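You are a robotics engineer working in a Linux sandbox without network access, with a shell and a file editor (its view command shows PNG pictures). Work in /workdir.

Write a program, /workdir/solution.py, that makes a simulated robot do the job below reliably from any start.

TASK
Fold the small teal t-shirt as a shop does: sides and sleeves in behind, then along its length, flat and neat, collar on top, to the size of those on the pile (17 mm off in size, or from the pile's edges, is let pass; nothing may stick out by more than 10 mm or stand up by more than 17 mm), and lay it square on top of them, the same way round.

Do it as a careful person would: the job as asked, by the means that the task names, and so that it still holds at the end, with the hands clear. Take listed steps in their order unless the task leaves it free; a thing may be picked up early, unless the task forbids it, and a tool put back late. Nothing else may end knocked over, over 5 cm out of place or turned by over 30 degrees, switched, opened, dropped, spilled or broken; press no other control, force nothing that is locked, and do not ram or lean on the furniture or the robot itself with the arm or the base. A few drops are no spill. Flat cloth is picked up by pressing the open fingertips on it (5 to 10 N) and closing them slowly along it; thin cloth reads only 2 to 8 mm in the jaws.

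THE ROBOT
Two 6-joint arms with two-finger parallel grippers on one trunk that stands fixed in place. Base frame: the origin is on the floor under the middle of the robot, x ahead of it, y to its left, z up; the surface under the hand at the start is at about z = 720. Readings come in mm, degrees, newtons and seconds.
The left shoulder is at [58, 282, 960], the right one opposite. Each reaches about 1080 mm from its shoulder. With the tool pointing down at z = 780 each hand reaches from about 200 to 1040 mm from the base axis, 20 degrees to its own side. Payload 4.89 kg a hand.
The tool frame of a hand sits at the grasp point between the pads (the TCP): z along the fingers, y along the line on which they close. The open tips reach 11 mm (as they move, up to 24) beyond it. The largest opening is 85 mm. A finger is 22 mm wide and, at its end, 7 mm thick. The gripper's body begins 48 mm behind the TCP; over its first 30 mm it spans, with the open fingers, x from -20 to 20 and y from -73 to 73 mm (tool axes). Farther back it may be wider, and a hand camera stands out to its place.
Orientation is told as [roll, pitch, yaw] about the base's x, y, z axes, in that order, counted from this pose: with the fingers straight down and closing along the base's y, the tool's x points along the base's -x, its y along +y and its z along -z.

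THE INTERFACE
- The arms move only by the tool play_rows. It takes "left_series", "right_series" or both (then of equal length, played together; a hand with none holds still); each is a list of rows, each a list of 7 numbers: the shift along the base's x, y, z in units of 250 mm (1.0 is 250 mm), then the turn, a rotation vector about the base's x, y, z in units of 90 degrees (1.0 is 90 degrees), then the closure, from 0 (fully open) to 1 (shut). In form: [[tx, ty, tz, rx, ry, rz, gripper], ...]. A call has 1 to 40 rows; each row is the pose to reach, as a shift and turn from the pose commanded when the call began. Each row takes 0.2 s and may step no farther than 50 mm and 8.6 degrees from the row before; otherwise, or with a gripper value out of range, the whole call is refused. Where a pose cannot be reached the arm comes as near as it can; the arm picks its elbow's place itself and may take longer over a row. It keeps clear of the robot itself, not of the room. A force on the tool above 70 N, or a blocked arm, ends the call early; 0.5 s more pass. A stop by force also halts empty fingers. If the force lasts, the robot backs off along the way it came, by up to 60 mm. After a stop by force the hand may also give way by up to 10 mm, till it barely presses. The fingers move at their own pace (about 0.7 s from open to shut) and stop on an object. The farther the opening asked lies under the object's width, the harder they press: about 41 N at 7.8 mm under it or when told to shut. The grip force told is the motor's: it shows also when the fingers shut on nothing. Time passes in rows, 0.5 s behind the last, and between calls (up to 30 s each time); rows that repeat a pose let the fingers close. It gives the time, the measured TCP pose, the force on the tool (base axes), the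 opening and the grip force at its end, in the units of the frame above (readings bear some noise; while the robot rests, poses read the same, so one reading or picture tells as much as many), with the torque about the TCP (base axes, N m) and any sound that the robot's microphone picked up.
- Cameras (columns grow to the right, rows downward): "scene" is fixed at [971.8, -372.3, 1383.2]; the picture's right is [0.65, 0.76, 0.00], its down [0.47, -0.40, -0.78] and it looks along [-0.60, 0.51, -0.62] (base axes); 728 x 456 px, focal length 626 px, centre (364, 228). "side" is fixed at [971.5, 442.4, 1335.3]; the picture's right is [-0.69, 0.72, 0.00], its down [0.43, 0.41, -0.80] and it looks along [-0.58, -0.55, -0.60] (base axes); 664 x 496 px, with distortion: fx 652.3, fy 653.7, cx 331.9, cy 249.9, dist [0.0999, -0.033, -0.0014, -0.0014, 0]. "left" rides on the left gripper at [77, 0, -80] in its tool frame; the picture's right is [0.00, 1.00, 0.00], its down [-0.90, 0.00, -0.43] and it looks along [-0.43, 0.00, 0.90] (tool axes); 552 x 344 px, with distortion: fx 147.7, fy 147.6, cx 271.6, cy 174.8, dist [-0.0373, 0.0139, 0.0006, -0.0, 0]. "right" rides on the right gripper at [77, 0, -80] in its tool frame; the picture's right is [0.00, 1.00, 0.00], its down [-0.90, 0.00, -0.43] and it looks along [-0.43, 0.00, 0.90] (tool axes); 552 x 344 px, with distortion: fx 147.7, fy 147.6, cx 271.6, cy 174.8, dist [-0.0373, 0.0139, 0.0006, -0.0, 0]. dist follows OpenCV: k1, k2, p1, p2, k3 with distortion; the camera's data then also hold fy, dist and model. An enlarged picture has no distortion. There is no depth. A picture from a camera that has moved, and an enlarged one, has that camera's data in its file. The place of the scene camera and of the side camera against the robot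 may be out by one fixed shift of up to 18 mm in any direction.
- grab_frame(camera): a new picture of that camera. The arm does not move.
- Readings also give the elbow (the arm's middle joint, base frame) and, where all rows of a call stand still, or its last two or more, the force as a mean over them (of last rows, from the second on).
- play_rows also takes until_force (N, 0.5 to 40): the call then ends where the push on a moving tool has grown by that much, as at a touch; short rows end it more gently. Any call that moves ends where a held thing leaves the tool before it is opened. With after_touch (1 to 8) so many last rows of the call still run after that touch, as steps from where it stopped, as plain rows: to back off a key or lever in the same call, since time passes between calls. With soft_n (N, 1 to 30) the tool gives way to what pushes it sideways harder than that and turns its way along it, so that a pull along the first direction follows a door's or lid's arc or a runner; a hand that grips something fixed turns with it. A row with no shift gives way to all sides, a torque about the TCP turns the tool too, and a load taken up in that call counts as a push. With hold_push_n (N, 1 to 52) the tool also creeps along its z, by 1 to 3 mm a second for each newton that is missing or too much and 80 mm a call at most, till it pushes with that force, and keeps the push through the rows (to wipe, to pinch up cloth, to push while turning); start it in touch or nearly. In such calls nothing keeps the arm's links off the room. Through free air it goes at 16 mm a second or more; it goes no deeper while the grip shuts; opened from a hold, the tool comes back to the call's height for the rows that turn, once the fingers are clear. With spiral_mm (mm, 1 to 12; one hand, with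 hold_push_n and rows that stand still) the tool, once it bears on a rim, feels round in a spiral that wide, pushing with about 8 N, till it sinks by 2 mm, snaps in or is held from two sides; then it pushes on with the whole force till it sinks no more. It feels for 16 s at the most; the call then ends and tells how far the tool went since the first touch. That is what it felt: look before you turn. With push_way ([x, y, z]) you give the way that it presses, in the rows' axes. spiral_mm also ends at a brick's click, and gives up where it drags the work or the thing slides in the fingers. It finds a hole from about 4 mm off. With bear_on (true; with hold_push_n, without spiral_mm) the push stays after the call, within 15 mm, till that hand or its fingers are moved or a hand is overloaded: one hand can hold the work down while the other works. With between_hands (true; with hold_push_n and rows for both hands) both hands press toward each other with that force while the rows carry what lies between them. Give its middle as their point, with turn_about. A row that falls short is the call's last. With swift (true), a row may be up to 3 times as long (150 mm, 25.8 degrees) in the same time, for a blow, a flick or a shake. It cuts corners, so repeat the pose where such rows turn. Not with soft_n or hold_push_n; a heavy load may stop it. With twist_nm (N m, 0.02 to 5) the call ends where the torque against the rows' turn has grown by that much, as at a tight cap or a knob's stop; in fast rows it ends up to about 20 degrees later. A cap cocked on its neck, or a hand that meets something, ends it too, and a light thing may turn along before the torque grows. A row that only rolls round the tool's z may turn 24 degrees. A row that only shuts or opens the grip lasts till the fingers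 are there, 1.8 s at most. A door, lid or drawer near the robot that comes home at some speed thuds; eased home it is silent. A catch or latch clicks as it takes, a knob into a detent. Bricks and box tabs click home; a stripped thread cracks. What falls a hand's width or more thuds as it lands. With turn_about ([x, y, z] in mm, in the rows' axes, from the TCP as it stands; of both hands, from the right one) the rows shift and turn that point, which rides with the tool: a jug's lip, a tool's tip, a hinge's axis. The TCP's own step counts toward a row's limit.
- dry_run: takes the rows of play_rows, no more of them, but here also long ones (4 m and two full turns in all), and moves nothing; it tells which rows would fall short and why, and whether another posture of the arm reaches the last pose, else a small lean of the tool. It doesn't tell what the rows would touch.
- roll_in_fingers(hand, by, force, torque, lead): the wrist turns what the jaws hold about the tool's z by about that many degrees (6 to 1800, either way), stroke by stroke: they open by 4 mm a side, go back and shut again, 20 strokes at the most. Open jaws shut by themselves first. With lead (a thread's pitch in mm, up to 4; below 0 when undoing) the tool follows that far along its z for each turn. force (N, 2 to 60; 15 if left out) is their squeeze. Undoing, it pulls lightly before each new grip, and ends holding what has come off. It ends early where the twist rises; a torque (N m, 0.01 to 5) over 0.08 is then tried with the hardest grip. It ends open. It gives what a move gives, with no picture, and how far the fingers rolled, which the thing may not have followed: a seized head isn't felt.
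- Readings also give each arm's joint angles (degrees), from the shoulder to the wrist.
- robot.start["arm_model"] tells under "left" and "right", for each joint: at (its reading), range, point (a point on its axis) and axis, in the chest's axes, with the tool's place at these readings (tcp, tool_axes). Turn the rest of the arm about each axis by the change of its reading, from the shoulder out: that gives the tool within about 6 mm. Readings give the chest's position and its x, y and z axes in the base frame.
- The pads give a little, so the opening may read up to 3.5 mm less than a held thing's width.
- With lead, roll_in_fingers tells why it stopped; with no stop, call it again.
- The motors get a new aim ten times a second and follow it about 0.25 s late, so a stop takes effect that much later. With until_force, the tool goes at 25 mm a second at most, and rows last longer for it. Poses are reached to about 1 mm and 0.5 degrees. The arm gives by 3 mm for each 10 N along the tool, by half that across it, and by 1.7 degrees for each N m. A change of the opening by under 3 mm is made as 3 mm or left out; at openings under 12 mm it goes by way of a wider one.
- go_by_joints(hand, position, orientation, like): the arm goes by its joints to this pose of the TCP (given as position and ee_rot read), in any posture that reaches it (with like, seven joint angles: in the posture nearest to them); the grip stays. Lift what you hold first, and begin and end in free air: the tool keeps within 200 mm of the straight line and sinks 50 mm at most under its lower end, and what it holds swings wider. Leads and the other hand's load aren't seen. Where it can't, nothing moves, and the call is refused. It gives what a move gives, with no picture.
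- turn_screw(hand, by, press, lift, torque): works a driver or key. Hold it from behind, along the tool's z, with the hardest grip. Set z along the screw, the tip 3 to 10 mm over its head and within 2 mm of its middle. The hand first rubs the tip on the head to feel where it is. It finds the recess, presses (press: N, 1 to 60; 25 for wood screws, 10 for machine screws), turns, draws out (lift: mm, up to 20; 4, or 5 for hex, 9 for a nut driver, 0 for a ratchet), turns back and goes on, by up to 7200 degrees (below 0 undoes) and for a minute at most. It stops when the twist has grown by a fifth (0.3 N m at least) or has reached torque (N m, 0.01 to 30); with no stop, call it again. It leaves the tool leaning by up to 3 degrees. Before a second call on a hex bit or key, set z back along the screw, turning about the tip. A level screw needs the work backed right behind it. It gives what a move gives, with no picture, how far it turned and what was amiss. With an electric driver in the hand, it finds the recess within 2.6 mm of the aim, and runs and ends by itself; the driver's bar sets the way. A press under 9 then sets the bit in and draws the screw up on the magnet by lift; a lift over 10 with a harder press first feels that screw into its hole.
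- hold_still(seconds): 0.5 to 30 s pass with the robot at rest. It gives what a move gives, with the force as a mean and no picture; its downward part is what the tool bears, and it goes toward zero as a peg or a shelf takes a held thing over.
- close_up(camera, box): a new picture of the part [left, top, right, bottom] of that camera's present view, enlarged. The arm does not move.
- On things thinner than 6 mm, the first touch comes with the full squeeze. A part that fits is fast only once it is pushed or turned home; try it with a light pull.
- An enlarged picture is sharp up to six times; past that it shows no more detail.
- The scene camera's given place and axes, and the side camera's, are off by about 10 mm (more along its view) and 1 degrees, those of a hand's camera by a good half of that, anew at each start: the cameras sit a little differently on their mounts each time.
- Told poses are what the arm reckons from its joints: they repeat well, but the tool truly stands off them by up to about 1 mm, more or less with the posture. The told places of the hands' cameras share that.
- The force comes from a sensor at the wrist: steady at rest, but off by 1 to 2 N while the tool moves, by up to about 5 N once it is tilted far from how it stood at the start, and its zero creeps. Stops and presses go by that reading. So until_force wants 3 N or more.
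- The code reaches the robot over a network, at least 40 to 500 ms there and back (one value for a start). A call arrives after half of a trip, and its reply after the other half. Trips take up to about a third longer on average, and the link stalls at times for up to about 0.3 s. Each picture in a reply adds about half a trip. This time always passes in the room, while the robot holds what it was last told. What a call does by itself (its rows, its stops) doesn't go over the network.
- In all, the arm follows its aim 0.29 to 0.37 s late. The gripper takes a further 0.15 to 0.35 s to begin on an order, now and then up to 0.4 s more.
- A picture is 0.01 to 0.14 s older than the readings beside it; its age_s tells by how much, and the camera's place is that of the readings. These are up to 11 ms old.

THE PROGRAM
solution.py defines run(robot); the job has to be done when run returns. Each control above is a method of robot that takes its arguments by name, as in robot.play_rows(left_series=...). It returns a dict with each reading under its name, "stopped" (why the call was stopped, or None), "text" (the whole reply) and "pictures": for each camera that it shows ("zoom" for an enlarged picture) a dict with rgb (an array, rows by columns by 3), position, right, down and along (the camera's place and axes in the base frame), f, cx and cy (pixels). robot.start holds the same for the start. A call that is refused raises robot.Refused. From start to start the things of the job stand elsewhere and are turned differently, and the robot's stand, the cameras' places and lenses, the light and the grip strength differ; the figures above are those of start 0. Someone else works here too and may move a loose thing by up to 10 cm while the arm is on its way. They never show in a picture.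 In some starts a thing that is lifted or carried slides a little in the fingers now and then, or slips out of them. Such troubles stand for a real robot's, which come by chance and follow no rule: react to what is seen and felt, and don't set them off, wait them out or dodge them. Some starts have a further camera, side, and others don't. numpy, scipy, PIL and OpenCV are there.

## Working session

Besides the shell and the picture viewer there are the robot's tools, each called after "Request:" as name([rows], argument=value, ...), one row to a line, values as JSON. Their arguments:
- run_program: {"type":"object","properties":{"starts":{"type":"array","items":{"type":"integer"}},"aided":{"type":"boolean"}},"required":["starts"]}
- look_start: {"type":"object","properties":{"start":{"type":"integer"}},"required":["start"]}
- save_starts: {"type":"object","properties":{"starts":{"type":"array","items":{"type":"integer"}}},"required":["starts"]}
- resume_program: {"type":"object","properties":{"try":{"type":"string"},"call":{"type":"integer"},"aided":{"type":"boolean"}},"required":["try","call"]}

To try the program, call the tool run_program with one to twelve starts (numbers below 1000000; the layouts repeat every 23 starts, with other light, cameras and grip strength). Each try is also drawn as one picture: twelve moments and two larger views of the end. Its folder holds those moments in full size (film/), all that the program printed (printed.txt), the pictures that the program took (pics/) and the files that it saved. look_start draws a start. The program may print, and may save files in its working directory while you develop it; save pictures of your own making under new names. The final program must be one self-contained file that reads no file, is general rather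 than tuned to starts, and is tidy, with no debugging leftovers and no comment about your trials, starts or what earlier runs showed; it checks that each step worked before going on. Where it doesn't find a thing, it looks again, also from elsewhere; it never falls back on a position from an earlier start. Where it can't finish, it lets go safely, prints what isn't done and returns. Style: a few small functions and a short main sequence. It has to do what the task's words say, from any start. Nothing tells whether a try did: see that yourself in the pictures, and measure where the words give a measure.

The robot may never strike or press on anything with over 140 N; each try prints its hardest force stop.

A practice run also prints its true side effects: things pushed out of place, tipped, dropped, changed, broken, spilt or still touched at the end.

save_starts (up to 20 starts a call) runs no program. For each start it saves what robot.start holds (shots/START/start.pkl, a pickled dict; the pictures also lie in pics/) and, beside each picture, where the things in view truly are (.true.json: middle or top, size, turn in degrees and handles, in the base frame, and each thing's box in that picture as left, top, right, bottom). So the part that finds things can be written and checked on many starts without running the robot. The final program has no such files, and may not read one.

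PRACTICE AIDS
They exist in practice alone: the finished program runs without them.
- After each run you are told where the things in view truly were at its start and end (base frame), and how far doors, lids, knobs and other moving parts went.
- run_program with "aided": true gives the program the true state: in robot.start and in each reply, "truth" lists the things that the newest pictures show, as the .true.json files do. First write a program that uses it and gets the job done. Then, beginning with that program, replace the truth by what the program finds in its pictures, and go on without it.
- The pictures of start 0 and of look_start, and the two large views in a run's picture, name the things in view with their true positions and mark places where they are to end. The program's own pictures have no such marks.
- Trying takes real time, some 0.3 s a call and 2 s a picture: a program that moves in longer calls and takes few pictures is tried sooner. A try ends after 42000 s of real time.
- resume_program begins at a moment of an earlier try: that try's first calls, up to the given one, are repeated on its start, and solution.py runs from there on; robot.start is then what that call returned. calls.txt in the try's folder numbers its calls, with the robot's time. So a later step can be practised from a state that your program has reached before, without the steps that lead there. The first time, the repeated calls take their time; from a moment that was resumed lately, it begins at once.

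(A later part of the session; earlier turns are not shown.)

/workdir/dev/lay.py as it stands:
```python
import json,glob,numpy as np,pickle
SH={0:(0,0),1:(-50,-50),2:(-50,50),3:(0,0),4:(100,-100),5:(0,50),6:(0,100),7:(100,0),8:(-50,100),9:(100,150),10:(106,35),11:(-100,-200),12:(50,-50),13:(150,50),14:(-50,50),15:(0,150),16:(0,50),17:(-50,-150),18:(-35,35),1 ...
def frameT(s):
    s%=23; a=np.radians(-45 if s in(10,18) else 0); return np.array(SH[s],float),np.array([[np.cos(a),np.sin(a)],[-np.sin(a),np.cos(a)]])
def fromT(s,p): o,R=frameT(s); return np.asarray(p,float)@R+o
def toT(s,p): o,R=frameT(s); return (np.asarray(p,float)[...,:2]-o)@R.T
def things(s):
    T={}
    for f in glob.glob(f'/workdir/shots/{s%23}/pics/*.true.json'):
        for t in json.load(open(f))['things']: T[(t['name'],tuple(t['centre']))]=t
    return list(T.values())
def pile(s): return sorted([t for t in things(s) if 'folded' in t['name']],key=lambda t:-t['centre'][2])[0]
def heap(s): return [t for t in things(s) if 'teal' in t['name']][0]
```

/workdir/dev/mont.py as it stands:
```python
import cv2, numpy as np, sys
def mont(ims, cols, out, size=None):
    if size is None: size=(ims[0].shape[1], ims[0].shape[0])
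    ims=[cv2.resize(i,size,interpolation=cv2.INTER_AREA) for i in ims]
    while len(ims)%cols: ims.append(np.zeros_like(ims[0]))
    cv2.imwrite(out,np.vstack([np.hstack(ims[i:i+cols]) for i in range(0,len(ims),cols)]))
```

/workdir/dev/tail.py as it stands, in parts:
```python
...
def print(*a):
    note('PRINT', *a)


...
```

View /workdir/dev/v.png

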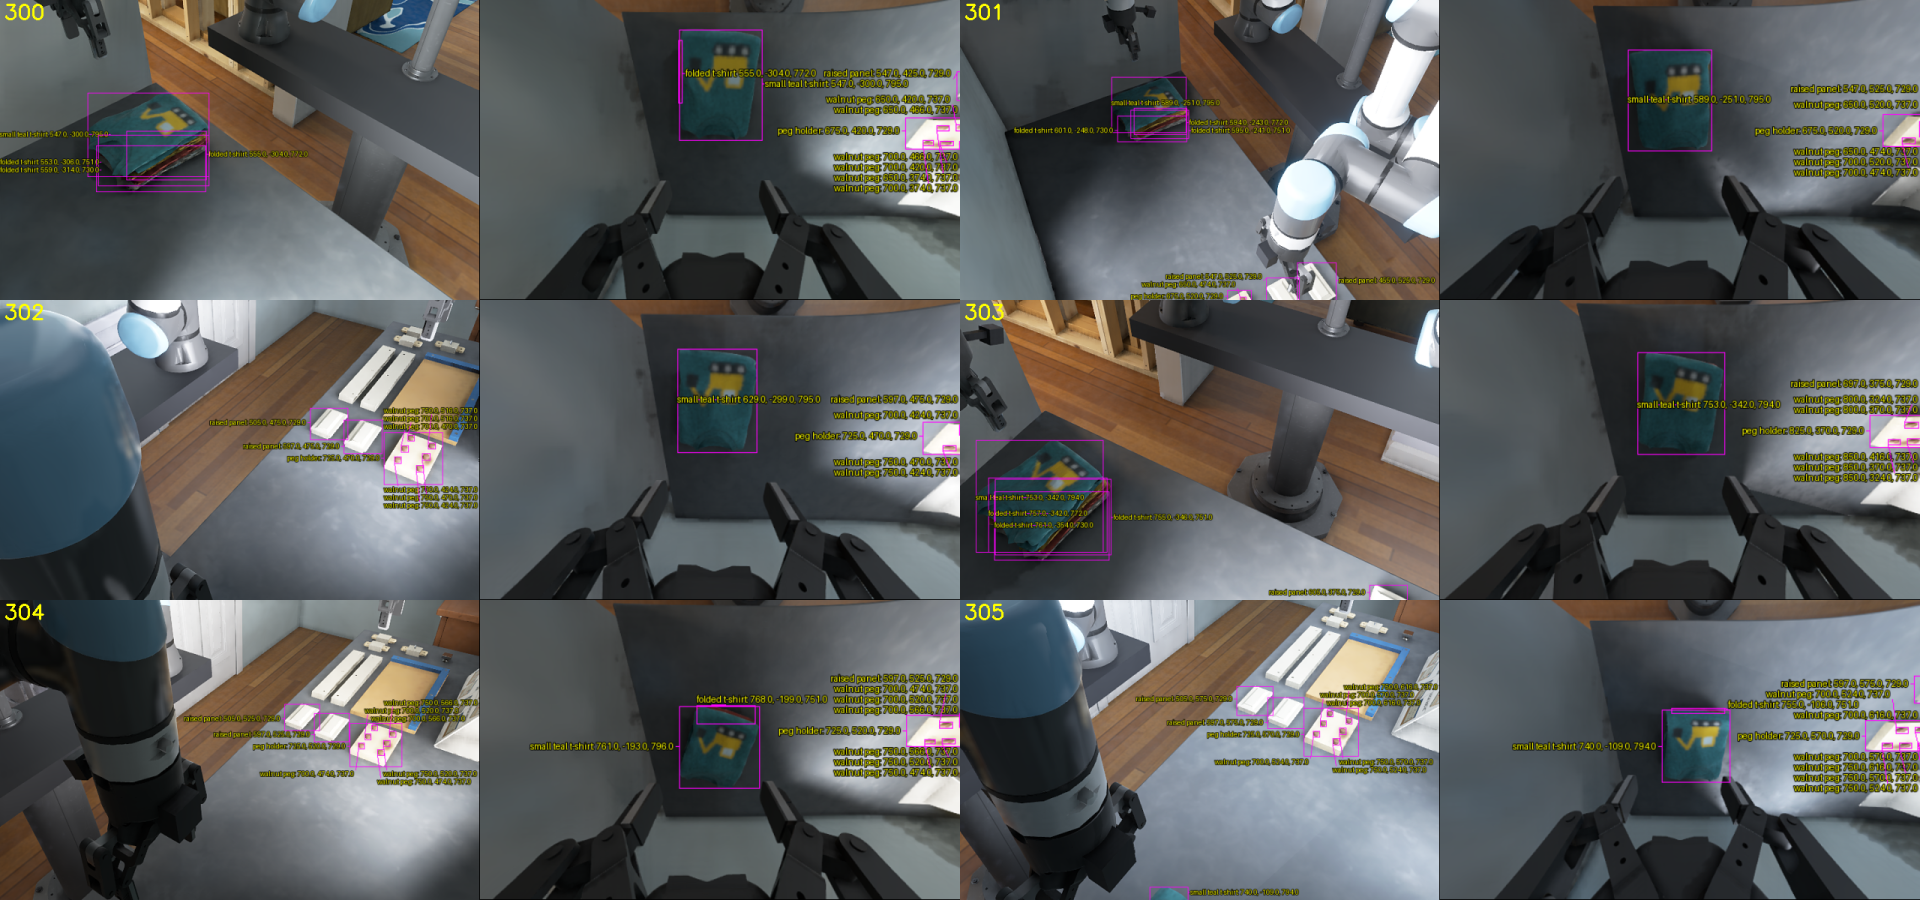

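```bash
cd /workdir/dev; python3 - <<'P'
import cv2,numpy as np
from mont import mont
ims=[]
for s in [300,301,302,303,304,305,306,307,310,311]:
    im=cv2.imread(f'../runs/027_start{s}/film.png')[600:,640:]
    b,g,r=[im[...,i].astype(int) for i in range(3)]
    m=((r<0.7*g)&(b>0.8*g)&(g>35)).astype(np.uint8); m[290:]=0
    m=cv2.morphologyEx(m,cv2.MORPH_CLOSE,np.ones((15,15)))
    n,l,st,c=cv2.connectedComponentsWithStats(m); k=1+np.argmax(st[1:,4]); x,y=c[k].astype(int)
    cr=cv2.getRectSubPix(im,(160,190),(float(x),float(y)))
    cr=cv2.resize(cr,None,fx=2.3,fy=2.3,interpolation=cv2.INTER_CUBIC); cr=np.clip(cr*1.8,0,255).astype(np.uint8)
    cv2.putText(cr,str(s),(5,25),0,.9,(0,255,255),2); ims.append(cr)
mont(ims,5,'v.png')
P
```

```text
(no output)
```

View /workdir/dev/v.png

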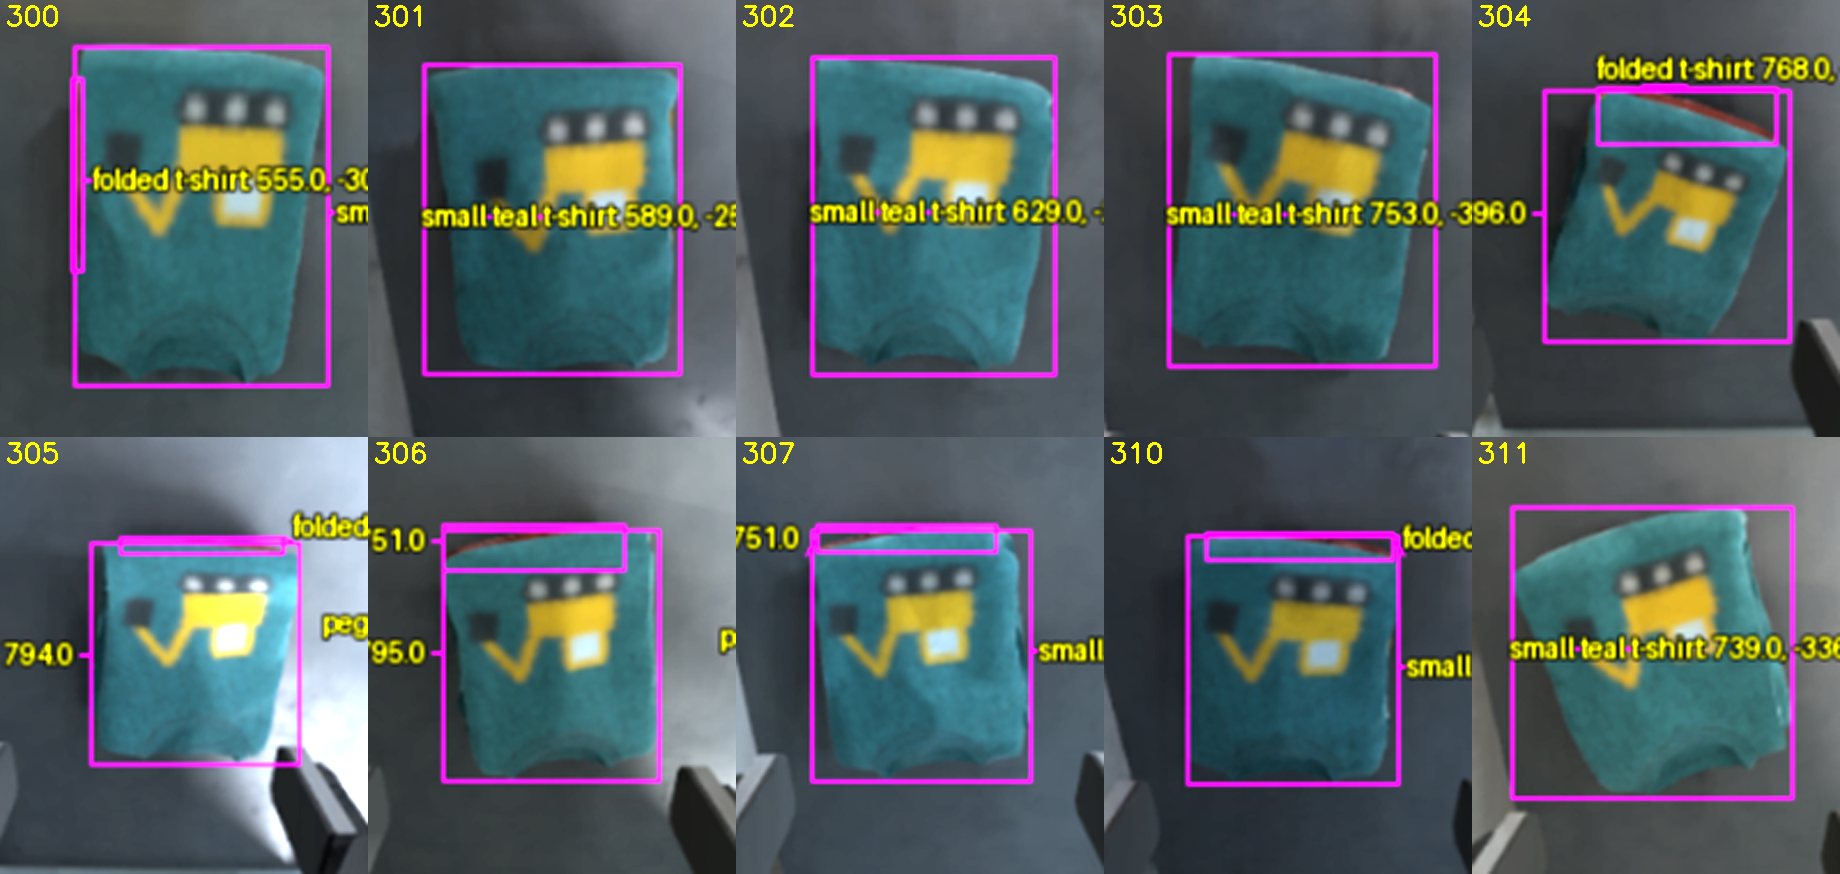

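View /workdir/runs/027_start311/film.png

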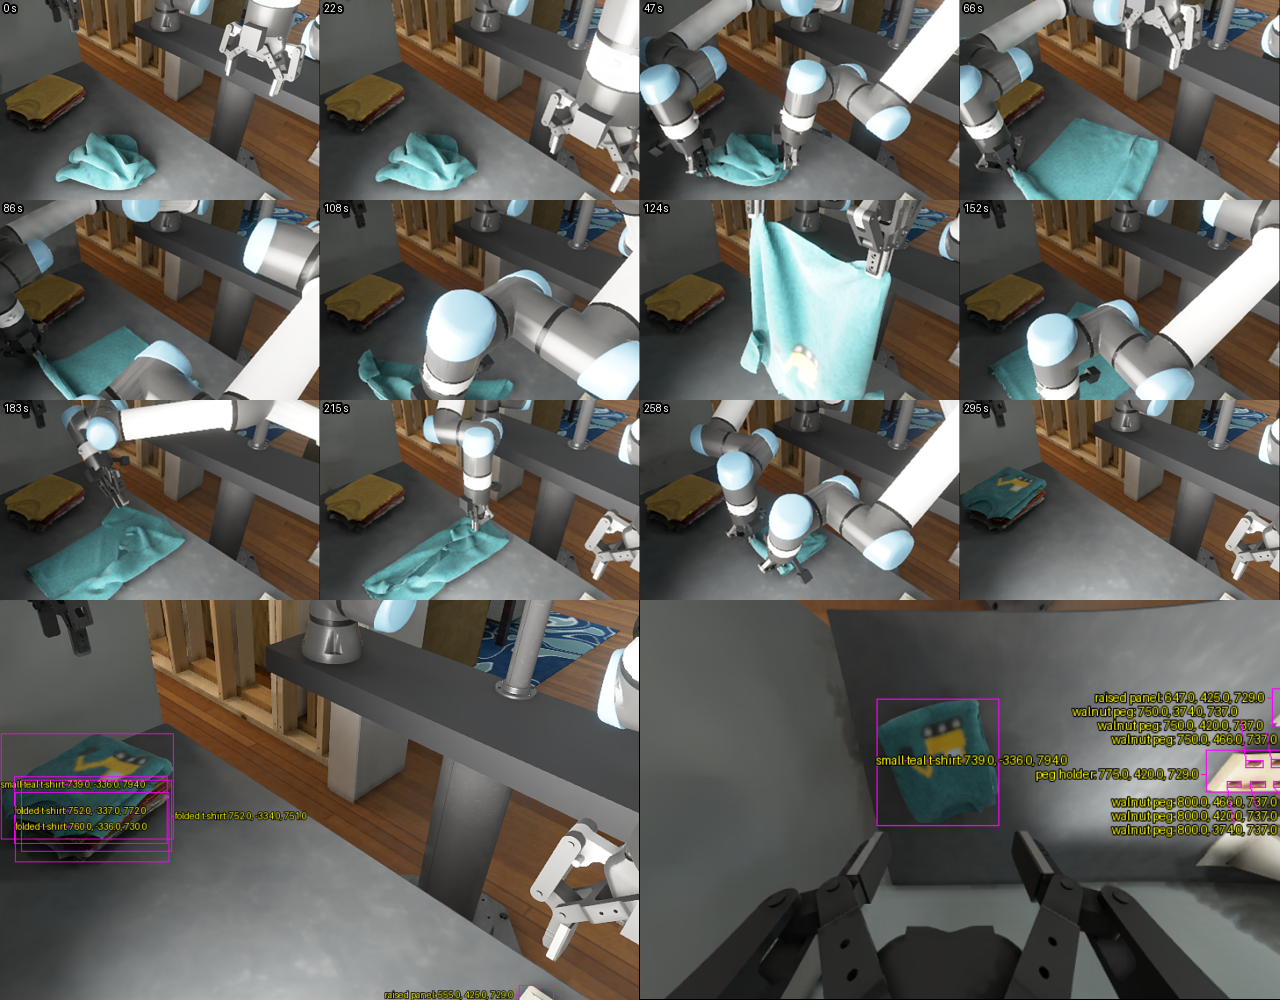

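```bash
cd /workdir/dev; cat lg.sh; cat mock2.py; cut -c1-230 ../runs/026_start76/log.txt | sed -n 60,215p | grep -v "close_up\|grab_frame\|seen_closely" | head -120
```

```text
#!/bin/bash
f=/workdir/runs/$1/log.txt; [ -f $f ] || f=$(ls /workdir/runs/$1*/log.txt|head -1)
sed 's/\[\[//;s/\]\]//;s/, / /g;s/np.float64//g' $f | grep -v -e close_up -e seen_closely -e KEY -e FRAME -e grab_frame -e 'view_from' -e ' dry ' | cut -c1-170
import sys,os,pickle,numpy as np,cv2,importlib.util
from scipy.spatial.transform import Rotation as Rot
import lay
os.chdir('/tmp')
class Refused(Exception): pass
SD={'left':1,'right':-1}
def links(hand,tcp,M):
    back=M[:,2]; s=SD[hand]; base=np.array([60,420*s,960.]); wrist=tcp+242*back; d=wrist-base
    a=np.arctan2(d[1],d[0])+s*np.arcsin(min(1,134/np.hypot(d[0],d[1])))
    f=np.array([np.cos(a),np.sin(a),0]); across=np.array([-np.sin(a),np.cos(a),0]); link=np.cross(across,back); link/=np.linalg.norm(link)
    w2=wrist-100*link; w1=w2+s*127*across; u,v=(w1-base)@f,w1[2]-960; D=np.hypot(u,v)
    b=np.arctan2(v,u)+np.arccos(np.clip((425**2+D*D-392**2)/(2*425*D),-1,1)); el=base+425*(np.cos(b)*f+[0,0,np.sin(b)]); inn=-s*across
    j6=np.degrees(np.arctan2(-link@M[:,1],link@M[:,0]))
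    return [(base+138*inn,el+138*inn),(el,el+160*inn),(el+7*inn,w1),(w1,w2+20*inn),(w2-20*link,wrist),(wrist+20*back,tcp+100*back),(tcp+100*back,tcp+20*back),(tcp+100*back,tcp+85*back-80*M[:,0])],817-D,j6,D
RAD=np.array([62,66,52,50,48,45,28,18])
def pts(L): t=np.linspace(0,1,10)[:,None]; return np.array([a+(b-a)*t for a,b in L])
class Mock:
    Refused=Refused
    def __init__(s,n):
        s.n=n; s.start=pickle.load(open(f'/workdir/shots/{n%23}/start.pkl','rb')); s.t=0; s.k=0; s.warn=[]
        s.p={h:np.array(s.start[h+'_position'],float) for h in SD}; s.R={h:Rot.from_euler('xyz',s.start[h+'_ee_rot'],degrees=True) for h in SD}; s.g={h:0 for h in SD}
    def rep(s,text=''):
        r={'t':s.t,'stopped':None,'text':text,'pictures':{'zoom':{}}}
        for h in s.p: r.update({h+'_position':s.p[h].tolist(),h+'_ee_rot':s.R[h].as_euler('xyz',degrees=True).tolist(),h+'_force':[0,0,5*(s.p[h][2]<760)],h+'_grip_width':round(max(3,85*(1-s.g[h])),1)})
        return r
    def go(s,S,dry,kw):
        p0=dict(s.p); R0=dict(s.R); p=dict(p0); R=dict(R0); n=len(next(iter(S.values()))); W={}
        assert n<=40 and all(len(v)==n for v in S.values())
        def w(k,v,i): W[k]=min(W.get(k,(1e9,)),(round(v),i))
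        for i in range(n if 'until_force' not in kw else min(n,5 if len(S)==2 else 11)):
            for h,v in S.items():
                q=p0[h]+np.array(v[i][:3])*250; Q=Rot.from_rotvec(np.array(v[i][3:6])*np.pi/2)*R0[h]
                if np.linalg.norm(q-p[h])>50 or np.degrees((Q*R[h].inv()).magnitude())>8.6 or not 0<=v[i][6]<=1: w('REFUSED',0,i)
                p[h],R[h]=q,Q
                if not dry: s.g[h]=v[i][6]
            L={h:links(h,p[h],R[h].as_matrix()) for h in SD}; P={h:pts(L[h][0]) for h in SD}
            for h in S:
                if L[h][1]<1: w('short '+h,L[h][1],i)
                if L[h][3]<125: w('short near '+h,L[h][3],i)
                if abs(L[h][2])>172: w('J6 '+h,-abs(L[h][2]),i)
                T=lay.toT(s.n,P[h]); c=np.where(T[...,0]>385-RAD[:,None],T[...,1]+560-RAD[:,None],1e3)
                if c.min()<20: w(f'wall {h} {c.min(1).argmin()}',c.min(),i)
                c=P[h][3:,:,0]-130-RAD[3:,None]+1e3*(np.abs(P[h][3:,:,1])>300)
                if c.min()<20: w('chest '+h,c.min(),i)
            D=np.linalg.norm(P['left'][:,None,:,None]-P['right'][None,:,None,:],axis=4).min((2,3))-RAD[:,None]-RAD[None]
            if D.min()<18: w('arms%d%d'%np.unravel_index(D.argmin(),D.shape),D.min(),i)
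        if not dry:
            s.p,s.R=p,R; s.t+=n*.2+.5
            if W:
                import inspect
                s.warn.append((s.k,'>'.join(f.function for f in inspect.stack()[3:8][::-1] if f.function not in('move','carry','run','_run','g','call','<lambda>','carried','laid','turned')),W))
        return W
    def play_rows(s,left_series=None,right_series=None,**kw):
        s.k+=1; s.go({h:v for h,v in(('left',left_series),('right',right_series)) if v},False,kw); return dict(s.rep(),stopped='force' if 'until_force' in kw else None)
    def dry_run(s,left_series=None,right_series=None):
        s.k+=1; W=s.go({h:v for h,v in(('left',left_series),('right',right_series)) if v},True,{})
        return s.rep('short' if any(k.startswith(('short','chest')) or k.startswith('arms') and v[0]<5 for k,v in W.items()) else '')
    def close_up(s,camera,box): s.k+=1; return s.rep()
    def grab_frame(s,camera): s.k+=1; return dict(s.rep(),pictures={camera:{}})
    def hold_still(s,seconds): s.k+=1; return s.rep()
OUT=np.array([(158,0),(158,250),(198,242),(243,325),(125,385),(50,425),(0,415)],float); OUT=np.vstack([OUT,(OUT*[-1,1])[::-1][1:]])
def fill(poly,res=2):
    lo=poly.min(0)-4; m=np.zeros(((np.ptp(poly,axis=0)+8)/res).astype(int)[::-1],np.uint8); cv2.fillPoly(m,[((poly-lo)/res).round().astype(np.int32)],1)
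    return np.argwhere(m)[:,::-1]*res+lo
TPL=fill(OUT)
def setup(n):
    spec=importlib.util.spec_from_file_location('sol','/workdir/solution.py'); S=importlib.util.module_from_spec(spec); spec.loader.exec_module(S)
    m=Mock(n); hp=lay.heap(n); pl=lay.pile(n); st={'pts':fill(np.array(hp['corners'])[:,:2]),'lays':0}
    A=lambda:S._ARMS[0]
    loc=lambda p:A().local(np.c_[p,np.zeros(len(p))])[:,:2]
    glo=lambda p:(A().turn.apply(np.c_[p,np.zeros(len(p))])+A().origin)[:,:2]
    def shirt_points(arms,picture,z=6,centre=(250,0),half=(480,640),res=2):
        p=loc(st['pts']); p=p[(np.abs(p-centre)<half).all(1)]; return p if len(p)>50 else None
    def find_edge(arms,pictures,heap):
        h=lay.toT(n,glo(heap[None])[0]); e=loc(np.array([lay.fromT(n,(430,h[1])),lay.fromT(n,(530,h[1]))])); return e[0],S.heading(e[1]-e[0])
    def pile():
        c=loc(np.array([pl['centre'][:2],pl['centre'][:2]+S.toward(pl['yaw']+90)])); ax=c[1]-c[0]; return S.Box(c[0],ax*np.sign(ax[0]),229,189)
    S.shirt_points=shirt_points; S.shirt_in=lambda arms,P,z,**w:(shirt_points(arms,None,z,**w),len(P)>int(os.environ.get('CUT',0))); S.find_edge=find_edge; S.calibrate=lambda *a:None; S.pile_points=lambda *a:[pile().centre[None]]; S.pile_box=lambda *a:pile(); S.shows_print=lambda *a:False; S.lies_flat=lambda *a:True; S.lies_smooth=lambda *a:True; S.check_result=lambda *a:None; S.hem_corners=lambda *a:None; S.open_hem=lambda points,outward:{h:S.extreme(points,outward+S.LEFT*SD[h]*.8) for h in SD}
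    S.pile_height=lambda *a:62
    S.table_end=lambda arms,*a:loc(np.array([lay.fromT(n,(600,-480))]))[0,1]
    S.left_bound=lambda arms,*a:loc(np.array([lay.fromT(n,(600,404))]))[0,1]
    def wrap(name,f):
        g0=getattr(S,name); setattr(S,name,lambda *a,**k:f(g0,*a,**k))
    def laid(f,arms,*a,**k):
        r=f(arms,*a,**k); st['lays']+=1; st['lane']=a[1][1]; x=arms.at['left'][0]
        st['pts']=glo(np.c_[x+10-TPL[:,1]*1.035,TPL[:,0]+a[1][1]] if abs(arms.at['left'][3]-arms.at['right'][3])<90 else np.c_[x-255+TPL[:,1]*.75,TPL[:,0]]); return r
    wrap('hang_and_lay',laid)
    def turned(f,arms,targets,*a,**k):
        h=list(targets)[0]; a0=np.mean([arms.at[h][:2] for h in targets],0); b=np.mean([t[:2] for t in targets.values()],0); r=f(arms,targets,*a,**k); p=loc(st['pts'])
        nrm=np.array([0,SD[h]]) if len(targets)==1 else np.array([1,0]); d=p@nrm-(93+SD[h]*st['lane'] if len(targets)==1 else (a0+b)[0]/2)
        if len(targets)==1 and a0[0]>250: d=d*(p[:,0]>a0[0]-60)
        st['pts']=glo(p-2*np.maximum(d,0)[:,None]*nrm); return r
    wrap('turn_over',turned)
    def slid(f,arms,p,h,shift):
        pl['centre']=np.array(pl['centre'],float); pl['centre'][:2]=glo((p.centre+shift)[None])[0]; return f(arms,p,h,shift)
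    wrap('slide_pile',slid)
    return S,m,st,loc
if __name__=='__main__':
    for n in map(int,sys.argv[1:]):
        if os.path.exists('log.txt'): os.remove('log.txt')
        S,m,st,loc=setup(n); S.run(m); log=open('log.txt').read()
        print('==',n,'t %.0f calls %d'%(m.t,m.k),'origin',lay.toT(n,S._ARMS[0].origin).round(),'packet',np.ptp(loc(st['pts']),axis=0).round(),[l[5:] for l in log.split('\n') if 'hem_place' in l or '= hold' in l or 'PRINT' in l],log[log.index('Traceback'):][-250:].replace('\n',' ') if 'Traceback' in log else '')
        for w in m.warn: print('  ',*w)
35 [1400s t=72.7] spread>open_up>pinch>touch_down l[244 178 2 0 0 0] F[-0.9 0.5 5.7] w39.9  
      T [[139, -198, 4], [25, 70, 5], [236, 109, 1], [401, -125, 12]] neck [415, 99, 2] open 0.72 top 763.0
   = touch_down {'left': 5.4}
36 [1499s t=74.7] fold>spread>open_up>pinch l[243 178 16 0 0 0] F[-0.1 0.4 -0.5] w2.7  
      T [[138, -196, 4], [25, 90, 4], [233, 125, 1], [401, -125, 12]] neck [416, 100, 2] open 0.74 top 763.0
37 [1678s t=78.6] open_up>lay_out>hang_and_lay l[0 186 450 -90 0 0] F[0.3 0.3 -0.6] w2.7 r[0 -186 450 90 0 0] F[0.2 0.0 -1.0] w4.8  
      T [[-21, -144, 181], [-26, 163, 184], [-12, 226, 400], [1, -177, 450]] neck [21, -9, 314] open 0.18 top 1203.0
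38 [1804s t=81.8] fold>spread>open_up>lay_out>hang_and_lay l[0 213 450 -90 0 0] F[0.2 -1.9 -0.8] w2.7 r[1 -213 450 90 0 0] F[-0.3 1.5 -0.4] w4.8 stopped in row 12 (left hand): the force on the tool changed 
      T [[3, -142, 195], [-13, 157, 201], [-18, 232, 391], [2, -204, 450]] neck [25, -11, 343] open 0.13 top 1203.0
39 dry every row is in reach
      T [[3, -141, 195], [-12, 158, 201], [-17, 232, 391], [2, -204, 450]] neck [22, -11, 343] open 0.13 top 1203.0
40 [2026s t=87.3] open_up>lay_out>hang_and_lay l[400 210 8 -90 -9 -1] F[-0.2 -1.8 -0.3] w2.7 r[399 -211 8 90 2 7] F[-1.0 1.8 -0.6] w4.8  
      T [[143, -155, 4], [145, 161, 9], [343, 233, 4], [401, -202, 10]] neck [299, -17, 2] open 0.65 top 761.0
41 [2127s t=90.9] fold>spread>open_up>lay_out>let_go l[434 210 159 -90 2 -1] F[-0.4 -0.5 -0.5] w31.5 r[434 -210 158 90 12 11] F[-0.6 0.2 -1.0] w31.9  
      T [[140, -158, 4], [151, 159, 9], [346, 219, 4], [414, -204, 6]] neck [297, -24, 2] open 0.67 top 751.0
42 [2141s t=97.1] fold>spread>look>view_from>approach l[221 0 386 0 0 0] F[0.4 0.5 -0.2] w85.3 r[250 -385 300 0 0 0] F[-0.1 0.1 0.1] w85.3  
   = hem_corners {'left': ([150., 156.]), 'right': ([ 138., -156.])}
44 [2153s t=101.6] fold>spread>turn_by_hem>pinch>approach l[142 -139 110 -92 5 0] F[0.2 0.4 0.1] w31.5 r[250 -385 300 0 0 0] F[-0.1 0.0 -0.2] w85.3  
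46 [2173s t=103.8] spread>turn_by_hem>pinch>touch_down l[140 -140 1 -92 5 0] F[-0.1 0.3 3.5] w31.5  
      T [[140, -158, 5], [151, 159, 9], [346, 219, 4], [414, -204, 6]] neck [297, -24, 2] open 0.67 top 751.0
   = touch_down {'left': 3.4}
47 [2225s t=105.8] fold>spread>turn_by_hem>pinch l[140 -140 16 -92 5 0] F[-0.6 0.5 -0.5] w2.3  
      T [[138, -157, 25], [150, 161, 9], [348, 219, 5], [412, -205, 6]] neck [293, -25, 2] open 0.68 top 752.0
48 [2313s t=109.5] fold>spread>turn_by_hem l[379 127 120 -7 0 -15] F[-0.2 -0.8 0.0] w2.3  
      T [[396, 128, 129], [154, 147, 13], [348, 219, 4], [450, -171, 6]] neck [292, -22, 2] open 0.43 top 851.0
49 [2414s t=113.5] fold>spread>turn_by_hem>view_from>approach r[149 156 150 -90 0 15] F[-0.2 -0.1 -0.1] w32.3  
      T [[396, 128, 129], [154, 147, 14], [348, 219, 4], [450, -171, 6]] neck [292, -22, 2] open 0.43 top 851.0
51 [2471s t=115.5] fold>spread>turn_by_hem>pinch>approach r[154 136 110 -92 5 15] F[-1.1 -0.1 -0.2] w32.3  
53 [2536s t=117.7] spread>turn_by_hem>pinch>touch_down r[159 137 2 -92 5 15] F[-1.4 -0.4 3.9] w32.3  
      T [[396, 128, 130], [154, 149, 12], [348, 219, 4], [450, -171, 6]] neck [291, -22, 2] open 0.43 top 851.0
   = touch_down {'right': 4.1}
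54 [2596s t=119.7] fold>spread>turn_by_hem>pinch r[158 137 16 -92 5 15] F[-0.5 -0.4 -0.9] w2.7  
      T [[396, 128, 129], [150, 150, 21], [349, 223, 2], [450, -167, 6]] neck [289, -20, 2] open 0.44 top 851.0
55 [2828s t=126.2] fold>spread>turn_by_hem l[268 247 450 90 0 0] F[0.5 0.4 -0.8] w2.3 r[268 17 451 90 24 18] F[-1.2 0.0 -0.7] w2.3  
      T [[268, 263, 459], [276, 5, 451], [333, 17, 101], [225, 283, 99]] neck [268, 117, 26] open 0.14 top 1185.0
56 [2953s t=128.7] turn_by_hem>lay_out>hang_and_lay l[0 130 450 90 0 0] F[0.4 -1.1 -0.2] w2.3 r[0 -130 449 90 0 0] F[0.2 0.7 -0.1] w2.3  
      T [[0, 146, 459], [7, -142, 448], [25, -169, 88], [-54, 148, 99]] neck [-50, -3, 29] open 0.15 top 1182.0
57 [3047s t=130.8] fold>spread>turn_by_hem>lay_out>hang_and_lay l[0 143 450 90 0 0] F[-0.2 -3.2 -0.6] w2.3 r[0 -142 450 90 0 0] F[0.1 2.8 -0.6] w2.3 stopped in row 7 (right hand): the force on the tool changed 
      T [[0, 159, 459], [7, -154, 449], [61, -143, 92], [6, 168, 100]] neck [-3, -3, 31] open 0.11 top 1182.0
58 dry every row is in reach
      T [[0, 159, 459], [7, -154, 449], [49, -145, 89], [-12, 166, 100]] neck [-5, -4, 31] open 0.11 top 1182.0
59 [3229s t=136.5] turn_by_hem>lay_out>hang_and_lay l[410 139 8 90 -5 -2] F[-0.6 -2.7 -0.2] w2.3 r[409 -140 8 90 8 11] F[-0.7 2.1 0.2] w2.3  
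      T [[411, 155, 17], [417, -152, 6], [60, -201, 1], [73, 210, 13]] neck [-3, -17, 2] open 0.93 top 741.0
60 [3284s t=139.6] fold>spread>turn_by_hem>lay_out>let_go l[444 140 157 90 6 -3] F[0.3 -0.4 -0.2] w32.3 r[444 -141 158 90 18 15] F[-0.4 -0.4 0.1] w32.3  
      T [[432, 132, 3], [420, -158, 2], [60, -202, 1], [88, 211, 13]] neck [-1, -17, 2] open 0.93 top 740.0
61 [3299s t=145.9] fold>spread>look>view_from>approach l[210 0 385 0 0 0] F[0.5 0.3 -0.2] w85.3 r[250 -385 300 0 0 0] F[-0.2 -0.1 -0.4] w85.3  
   = lies_flat True
   = lies_smooth True
   = body Box(centre=array([209.   , -20.781]), axis=array([-1.   , -0.021]), length=np.float64(445.0), width=np.float64(306.0)) left 81.6
63 [3308s t=149.3] fold_side>fold_side>fold_edge>pinch>approach l[374 128 109 1 0 -2] F[-0.3 0.0 0.2] w32.3 r[250 -385 300 0 0 0] F[0.1 -0.2 0.0] w85.3  
65 [3330s t=151.5] fold_side>fold_edge>pinch>touch_down l[374 129 1 1 0 -2] F[-1.0 0.1 4.0] w32.3  
   = touch_down {'left': 3.8}
66 [3381s t=153.6] fold_sides>fold_side>fold_side>fold_edge>pinch l[374 115 16 1 0 -2] F[0.3 0.2 -0.1] w2.3  
      T [[427, 128, 17], [421, -158, 2], [60, -202, 1], [88, 211, 13]] neck [0, -16, 2] open 0.92 top 747.0
67 [3448s t=155.6] fold_side>fold_edge>turn_over l[373 4 16 1 4 24] F[0.0 2.1 -0.5] w2.3  
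      T [[425, 15, 17], [421, -158, 2], [60, -202, 1], [143, 202, 12]] neck [9, -9, 2] open 0.82 top 747.0
68 [3534s t=157.9] fold>fold_sides>fold_side>fold_side>let_go l[373 -31 86 2 8 22] F[-0.7 1.6 -0.2] w28.3  
      T [[425, 8, 23], [421, -158, 2], [60, -202, 1], [142, 202, 12]] neck [9, -9, 2] open 0.82 top 749.0
69 [3556s t=161.0] fold_side>fold_side>look>view_from>approach l[209 -20 385 0 0 0] F[0.6 -0.2 0.0] w85.3 r[250 -385 300 0 0 0] F[0.1 0.0 -0.2] w85.3  
71 [3568s t=164.4] fold_side>fold_side>fold_sleeve>pinch>approach l[146 201 109 1 0 -3] F[0.4 -0.3 -0.4] w31.9 r[250 -385 300 0 0 0] F[0.0 -0.2 -0.1] w85.3  
73 [3608s t=166.5] fold_side>fold_sleeve>pinch>touch_down l[147 201 1 1 0 -3] F[-0.7 -0.2 4.2] w31.9  
      T [[425, 8, 23], [421, -158, 2], [60, -202, 1], [144, 200, 13]] neck [9, -9, 2] open 0.83 top 749.0
   = touch_down {'left': 4.6000000000000005}
74 [3705s t=168.6] fold_sides>fold_side>fold_side>fold_sleeve>pinch l[147 191 16 1 0 -3] F[0.3 -0.1 -0.4] w2.3  
      T [[425, 10, 23], [421, -158, 2], [60, -202, 1], [142, 191, 27]] neck [10, -8, 2] open 0.82 top 749.0
75 [3775s t=171.2] fold_side>fold_sleeve>turn_over l[103 -53 24 1 0 0] F[0.0 0.4 -0.1] w2.3  
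      T [[424, -7, 13], [421, -158, 2], [60, -202, 1], [99, -53, 35]] neck [4, -12, 2] open 0.69 top 755.0
      T [[424, -7, 13], [421, -158, 2], [60, -202, 1], [98, -53, 35]] neck [4, -12, 2] open 0.69 top 755.0
77 [3807s t=172.6] fold_side>fold_side>fold_sleeve l[103 -68 24 1 0 0] F[0.2 0.4 -0.5] w2.3  
      T [[424, -8, 15], [421, -158, 2], [60, -202, 1], [99, -68, 35]] neck [3, -14, 2] open 0.67 top 755.0
      T [[424, -8, 15], [421, -158, 2], [60, -202, 1], [99, -68, 35]] neck [3, -14, 2] open 0.67 top 756.0
79 [3873s t=175.1] fold_side>fold_side>fold_sleeve l[104 -75 24 1 -1 45] F[0.2 2.1 -0.7] w2.3  
      T [[424, -8, 14], [421, -158, 2], [60, -202, 1], [100, -83, 31]] neck [3, -14, 2] open 0.68 top 755.0
80 [3913s t=177.2] fold>fold_sides>fold_side>fold_side>let_go l[104 -109 94 1 -1 45] F[0.2 2.6 -0.4] w28.3  
      T [[424, -8, 14], [421, -158, 2], [60, -202, 1], [103, -95, 21]] neck [3, -14, 2] open 0.68 top 745.0
81 [3920s t=180.1] fold_side>fold_side>look>view_from>approach l[210 -21 385 0 0 0] F[0.3 -0.3 -0.4] w85.3 r[250 -385 300 0 0 0] F[0.2 0.0 -0.3] w85.3  
   = bounds [85, 82, 82, 79, 81, 78]
   = body Box(centre=array([209.   , -20.781]), axis=array([-1.   , -0.021]), length=np.float64(445.0), width=np.float64(306.0)) right 81.0
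83 [3932s t=184.9] fold_side>fold_side>fold_edge>pinch>approach l[250 386 300 0 0 0] F[-0.2 -0.1 0.0] w85.3 r[382 -164 109 1 6 3] F[-0.1 -0.2 0.2] w32.3  
85 [3953s t=187.1] fold_side>fold_edge>pinch>touch_down r[381 -164 1 1 5 2] F[-0.5 -0.7 3.0] w32.3  
86 [3975s t=188.1] fold_side>fold_edge>pinch>touch_down r[381 -163 0 1 5 2] F[-1.3 -0.6 5.3] w32.3  
   = touch_down {'right': 5.1}
87 [4034s t=190.5] fold_sides>fold_side>fold_side>fold_edge>pinch r[381 -149 14 1 5 3] F[-0.3 -0.1 -0.5] w2.1  
      T [[424, -8, 14], [420, -153, 17], [60, -202, 1], [104, -96, 21]] neck [3, -14, 2] open 0.67 top 747.0
88 [4151s t=195.5] fold_side>fold_edge>turn_over r[372 -35 16 1 27 -8] F[0.4 -1.1 0.4] w2.1  
      T [[424, -6, 14], [407, -35, 35], [90, -196, 1], [103, -93, 25]] neck [5, -17, 2] open 0.57 top 763.0
89 [4198s t=197.9] fold>fold_sides>fold_side>fold_side>let_go r[372 -1 86 1 32 -5] F[0.4 -0.9 -0.7] w28.3  
      T [[424, -6, 14], [406, -23, 16], [87, -196, 1], [104, -94, 25]] neck [5, -17, 2] open 0.57 top 750.0
90 [4206s t=201.2] fold_side>fold_side>look>view_from>approach l[250 386 300 0 0 0] F[-0.1 -0.2 0.0] w85.3 r[209 -21 385 0 8 7] F[0.2 -0.5 -0.3] w85.3  
92 [4215s t=203.4] fold_side>fold_side>look>view_from>approach l[250 386 300 0 0 0] F[0.0 0.1 0.2] w85.3 r[119 -22 385 0 0 0] F[0.6 0.0 -0.1] w85.3  
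94 [4228s t=206.8] fold_side>fold_side>fold_sleeve>pinch>approach l[250 385 300 0 0 0] F[-0.3 0.0 0.1] w85.3 r[121 -202 109 1 0 3] F[0.1 0.0 0.2] w31.9  
96 [4281s t=208.9] fold_side>fold_sleeve>pinch>touch_down r[118 -205 2 1 0 3] F[-1.2 -0.7 7.4] w32.3  
      T [[424, -6, 14], [405, -23, 16], [87, -196, 1], [104, -94, 24]] neck [5, -17, 2] open 0.57 top 749.0
   = touch_down {'right': 7.2}
97 [4408s t=211.2] fold_sides>fold_side>fold_side>fold_sleeve>pinch r[117 -195 16 2 0 3] F[0.1 -0.6 -0.9] w2.7  
      T [[424, -6, 14], [404, -23, 16], [86, -200, 7], [104, -95, 23]] neck [6, -19, 2] open 0.57 top 751.0
98 [4511s t=213.2] fold_side>fold_sleeve>turn_over r[79 -33 24 2 0 0] F[0.2 -0.5 -0.2] w2.7  
      T [[424, -6, 14], [402, -20, 14], [52, -50, 29], [99, -93, 15]] neck [2, -14, 2] open 0.49 top 759.0
      T [[424, -6, 14], [402, -20, 14], [52, -51, 29], [99, -93, 15]] neck [2, -14, 2] open 0.49 top 759.0
100 [4584s t=214.7] fold_side>fold_side>fold_sleeve r[78 -18 24 1 0 0] F[0.9 -0.9 -0.1] w2.7  
      T [[422, -9, 14], [399, -23, 14], [52, -35, 29], [93, -81, 15]] neck [-1, -3, 2] open 0.49 top 760.0
102 [4720s t=217.0] fold_side>fold_side>fold_sleeve r[78 -18 24 1 2 -44] F[2.2 -1.2 1.0] w2.7  
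      T [[422, -9, 14], [399, -23, 14], [50, -35, 31], [94, -84, 13]] neck [-1, -3, 2] open 0.5 top 758.0
103 [4803s t=219.5] fold>fold_sides>fold_side>fold_side>let_go r[77 16 94 1 7 -39] F[2.2 -1.5 0.3] w27.9  
      T [[422, -9, 14], [399, -23, 14], [49, -38, 21], [94, -85, 12]] neck [-1, -3, 2] open 0.5 top 757.0
104 [4816s t=222.6] fold_side>fold_side>look>view_from>approach l[250 385 300 0 0 0] F[0.3 0.3 -0.3] w85.3 r[209 -21 385 0 8 7] F[0.0 -0.2 -0.7] w84.8  
106 [4825s t=224.8] fold_side>fold_side>look>view_from>approach l[250 385 300 0 0 0] F[-0.1 0.5 0.0] w85.3 r[119 -21 385 0 0 0] F[0.7 0.7 0.2] w84.8  
   = bounds [79, 81, 81, 85, 89, 88]
108 [4844s t=229.2] fold>fold_length>pinch>approach l[422 24 109 -78 -2 -33] F[0.3 -1.6 0.0] w35.3 r[412 -75 110 72 5 45] F[-1.7 0.6 -0.3] w35.3  
111 [4894s t=231.7] fold>fold_length>pinch>touch_down l[423 25 3 -78 -2 -33] F[0.1 -1.9 7.1] w35.7 r[416 -75 3 72 6 46] F[-2.6 -0.3 7.6] w35.3  
      T [[422, -9, 14], [400, -23, 14], [49, -38, 21], [94, -85, 12]] neck [-1, -3, 2] open 0.49 top 757.0
   = touch_down {'left': 7.1, 'right': 7.8999999999999995}
112 [5028s t=234.2] fold>fold_length>pinch l[409 25 16 -78 -3 -33] F[0.5 -2.0 0.1] w3.6 r[401 -74 15 72 6 46] F[-1.3 0.5 -0.6] w3.1  
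      T [[413, -7, 33], [402, -26, 17], [53, -36, 21], [98, -85, 12]] neck [2, -1, 2] open 0.48 top 756.0
113 [5233s t=237.9] fold>fold_length>turn_over l[29 34 26 -99 34 -11] F[0.2 -1.1 1.0] w3.1 r[24 -64 26 93 35 7] F[0.1 -0.3 -0.1] w2.7  
      T [[16, 9, 30], [9, -51, 6], [49, -31, 9], [97, -84, 10]] neck [2, -1, 2] open 0.25 top 764.0
114 [5342s t=240.3] fold>fold_length>let_go l[-5 37 96 -99 34 -11] F[0.2 -0.5 0.3] w28.3 r[-10 -62 96 93 35 7] F[-0.2 -1.2 -0.2] w27.9  
      T [[-15, 22, 5], [9, -51, 6], [50, -32, 11], [97, -85, 10]] neck [2, -1, 2] open 0.26 top 756.0
115 [5366s t=247.2] fold>fold_length>look>view_from>approach l[96 -18 300 0 0 0] F[-0.3 0.3 -0.4] w85.3 r[250 -385 300 0 0 0] F[0.0 -0.2 -0.3] w85.3  
117 [5382s t=251.4] bring_in_reach>look_at_pile>view_from>approach l[250 386 300 0 0 0] F[0.2 0.4 0.4] w85.3 r[306 -315 380 0 1 0] F[-0.3 -0.7 0.0] w85.3  
```

```bash
cd /workdir/dev; cat > ev.py <<'P'
import re,glob,sys,numpy as np
def events(d):
    E=[]
    for l in open(d+'/log.txt'):
        m=re.match(r'(\d+) \[(\d+)s t=([\d.]+)\] (\S+) (.*)',l)
        if m:
            H={h:np.array(p.split(),float) for h,p in re.findall(r'([lr])\[([-\d ]+)\]',m[5])}
            W=dict(zip(H,map(float,re.findall(r' w([\d.]+)',m[5]))))
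            E.append(dict(n=int(m[1]),real=int(m[2]),t=float(m[3]),who=m[4],H=H,W=W,T=E[-1]['T'] if E else None,top=E[-1]['top'] if E else None,notes=[]))
        m=re.match(r'\s+T (\[\[.*?\]\]) neck (\[.*?\]) open (\S+) top (\S+)',l)
        if m and E: E[-1]['T']=np.array(eval(m[1])+[eval(m[2])]); E[-1]['top']=float(m[4])
        if l.startswith('   =') and E: E[-1]['notes'].append(l.strip())
    return E
def runs(*R):
    for r in R:
        for d in sorted(glob.glob(f'../runs/{r}_start*'),key=lambda d:int(d.split('start')[1])%23):
            s=int(d.split('start')[1]); yield f'{r} s{s:<3} L{s%23:<2}',events(d)
def S(a): return ' '.join('%4d'%x for x in np.ravel(a))
P
python3 - <<'P'
from ev import *
for name,E in runs('024','025','026'):
    out=name
    i=[k for k,e in enumerate(E) if 'turn_by_hem>pinch>approach' in e['who']]
    if i: out+=' | open '+S(E[i[0]-1]['T'][:2,:2])
    i=[k for k,e in enumerate(E) if e['who'].endswith('turn_by_hem>lay_out>let_go')]
    if i: out+=' | rel '+S((E[i[0]]['T']-E[i[0]-1]['T'])[:2,:2])+' w %d'%abs(np.diff(E[i[0]]['T'][:2,1])[0])
    i=[k for k,e in enumerate(E) if e['who'].endswith('stack>let_go')]
    if i: out+=' | top %d -> '%(E[i[0]]['top']-782)+' '.join('%d'%(e['top']-782) for e in E[i[0]+1:] if 'pat' in e['who'])
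    print(out, E[-1]['real'])
P
```

```text
024 s47  L1  | open  136 -155  155  160 | rel    6   -3   17    8 w 316 | top 38 -> 38 38 37 34 34 34 34 34 34 6601
024 s48  L2  | open  154 -142  142  174 | rel    5    4   16   29 w 304 | top 32 -> 32 32 32 32 32 32 32 32 32 6946
024 s50  L4  | open  138 -155  155  163 | rel    7  -12    3   -4 w 315 | top 37 -> 37 37 36 35 35 35 35 35 35 6378
024 s54  L8  | open  144 -117  181  192 | rel    7    8   10    3 w 317 | top 36 -> 36 36 35 35 35 35 35 35 35 7039
024 s55  L9  207
024 s57  L11 | open  147 -115  189  202 | rel    8   -6    4    1 w 325 | top 37 -> 36 36 36 34 34 34 34 34 34 7064
024 s59  L13 | open  158 -119  152  188 6887
024 s61  L15 | open  159 -138  142  179 | rel   10  -10    7    3 w 310 | top 33 -> 32 31 31 31 31 31 31 31 31 6954
024 s110 L18 | open  148 -146  145  171 | rel   12  -17    9   -3 w 309 5911
024 s87  L18 | open  138 -155  144  164 | rel   12   -1   12   24 w 319 6313
024 s65  L19 | open  139 -147  156  168 | rel    5    8   12   26 w 299 | top 34 -> 34 34 32 29 29 29 29 29 29 6628
024 s89  L20 | open  138 -151  154  165 | rel   12   -7   12    0 w 317 | top 39 -> 39 37 37 36 36 36 36 36 36 6713
025 s73  L4  | open  136 -154  152  164 | rel   11    0   23   23 w 321 | top 35 -> 32 32 32 32 32 32 6302
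025 s52  L6  | open  142 -138  160  178 | rel    7   -3   16   13 w 318 | top 34 -> 34 34 32 32 32 32 6599
025 s53  L7  | open  152 -126  157  179 | rel    4    1    9    5 w 301 | top 39 -> 39 38 35 35 35 35 6219
025 s78  L9  | open  137 -169  138  148 | rel    6    1    8    6 w 304 | top 36 -> 36 35 33 31 31 31 6817
025 s80  L11 | open  137 -148  149  170 | rel   10   -6    5   -1 w 318 | top 38 -> 38 38 38 36 36 36 6341
025 s105 L13 | open  154 -151  143  164 | rel   15  -20    6   -7 w 294 | top 35 -> 32 31 32 32 32 32 6641
025 s82  L13 | open  134 -136  159  182 | rel   17   -1   25   19 w 303 | top 36 -> 35 34 32 32 32 32 6834
025 s84  L15 | open  138 -143  158  173 | rel    1   -1   15   22 w 310 | top 37 -> 35 34 32 32 32 32 6013
025 s63  L17 | open  138 -154  151  163 5741
025 s133 L18 | open  150 -159  132  157 | rel    0    2    9   28 w 301 | top 44 -> 44 44 43 43 43 43 7095
025 s156 L18 | open  140 -153  146  165 | rel   12   -1    8    0 w 313 | top 39 -> 39 40 40 40 40 40 6699
025 s112 L20 | open  134 -153  156  165 | rel    8   -5   14   -2 w 316 | top 40 -> 40 39 39 39 39 39 6835
026 s96  L4  | open  145 -100  190  201 | rel    7    1   19   18 w 293 | top 35 -> 34 34 33 33 33 33 7979
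026 s76  L7  | open  140 -158  151  159 | rel   21  -23    3   -6 w 290 | top 36 -> 31 30 29 29 29 29 6899
026 s101 L9  | open  138 -139  163  178 | rel   19  -26    2    7 w 271 10014
026 s151 L13 | open  135 -146  158  173 | rel   14  -29   10   -6 w 291 | top 36 -> 36 36 35 34 34 34 7927
026 s128 L13 | open  151 -147  142  171 | rel   10    5   13    6 w 296 | top 32 -> 32 31 29 30 30 30 7992
026 s60  L14 | open  136 -151  145  165 | rel    5   -3   13    6 w 327 | top 35 -> 35 35 33 34 34 34 7064
026 s107 L15 | open  167  -89  172  214 | rel    7    1   16   18 w 299 | top 35 -> 35 34 33 32 32 32 8238
026 s86  L17 | open  145 -150  138  166 | rel    6   -1   16   16 w 317 | top 34 -> 34 34 34 33 33 33 6619
026 s202 L18 | open  144 -148  140  173 | rel    7  -15    5    0 w 309 | top 38 -> 38 37 37 37 37 37 7214
026 s179 L18 | open  140 -139  159  179 | rel    8  -12   10    1 w 320 | top 45 -> 45 44 38 37 37 37 7247
026 s135 L20 | open  139 -148  150  168 | rel    4   -6   15    2 w 321 | top 43 -> 43 42 40 40 40 40 7524
026 s67  L21 | open  139 -150  153  169 | rel   13  -23    9   -1 w 317 | top 38 -> 38 38 37 36 36 36 7196
```

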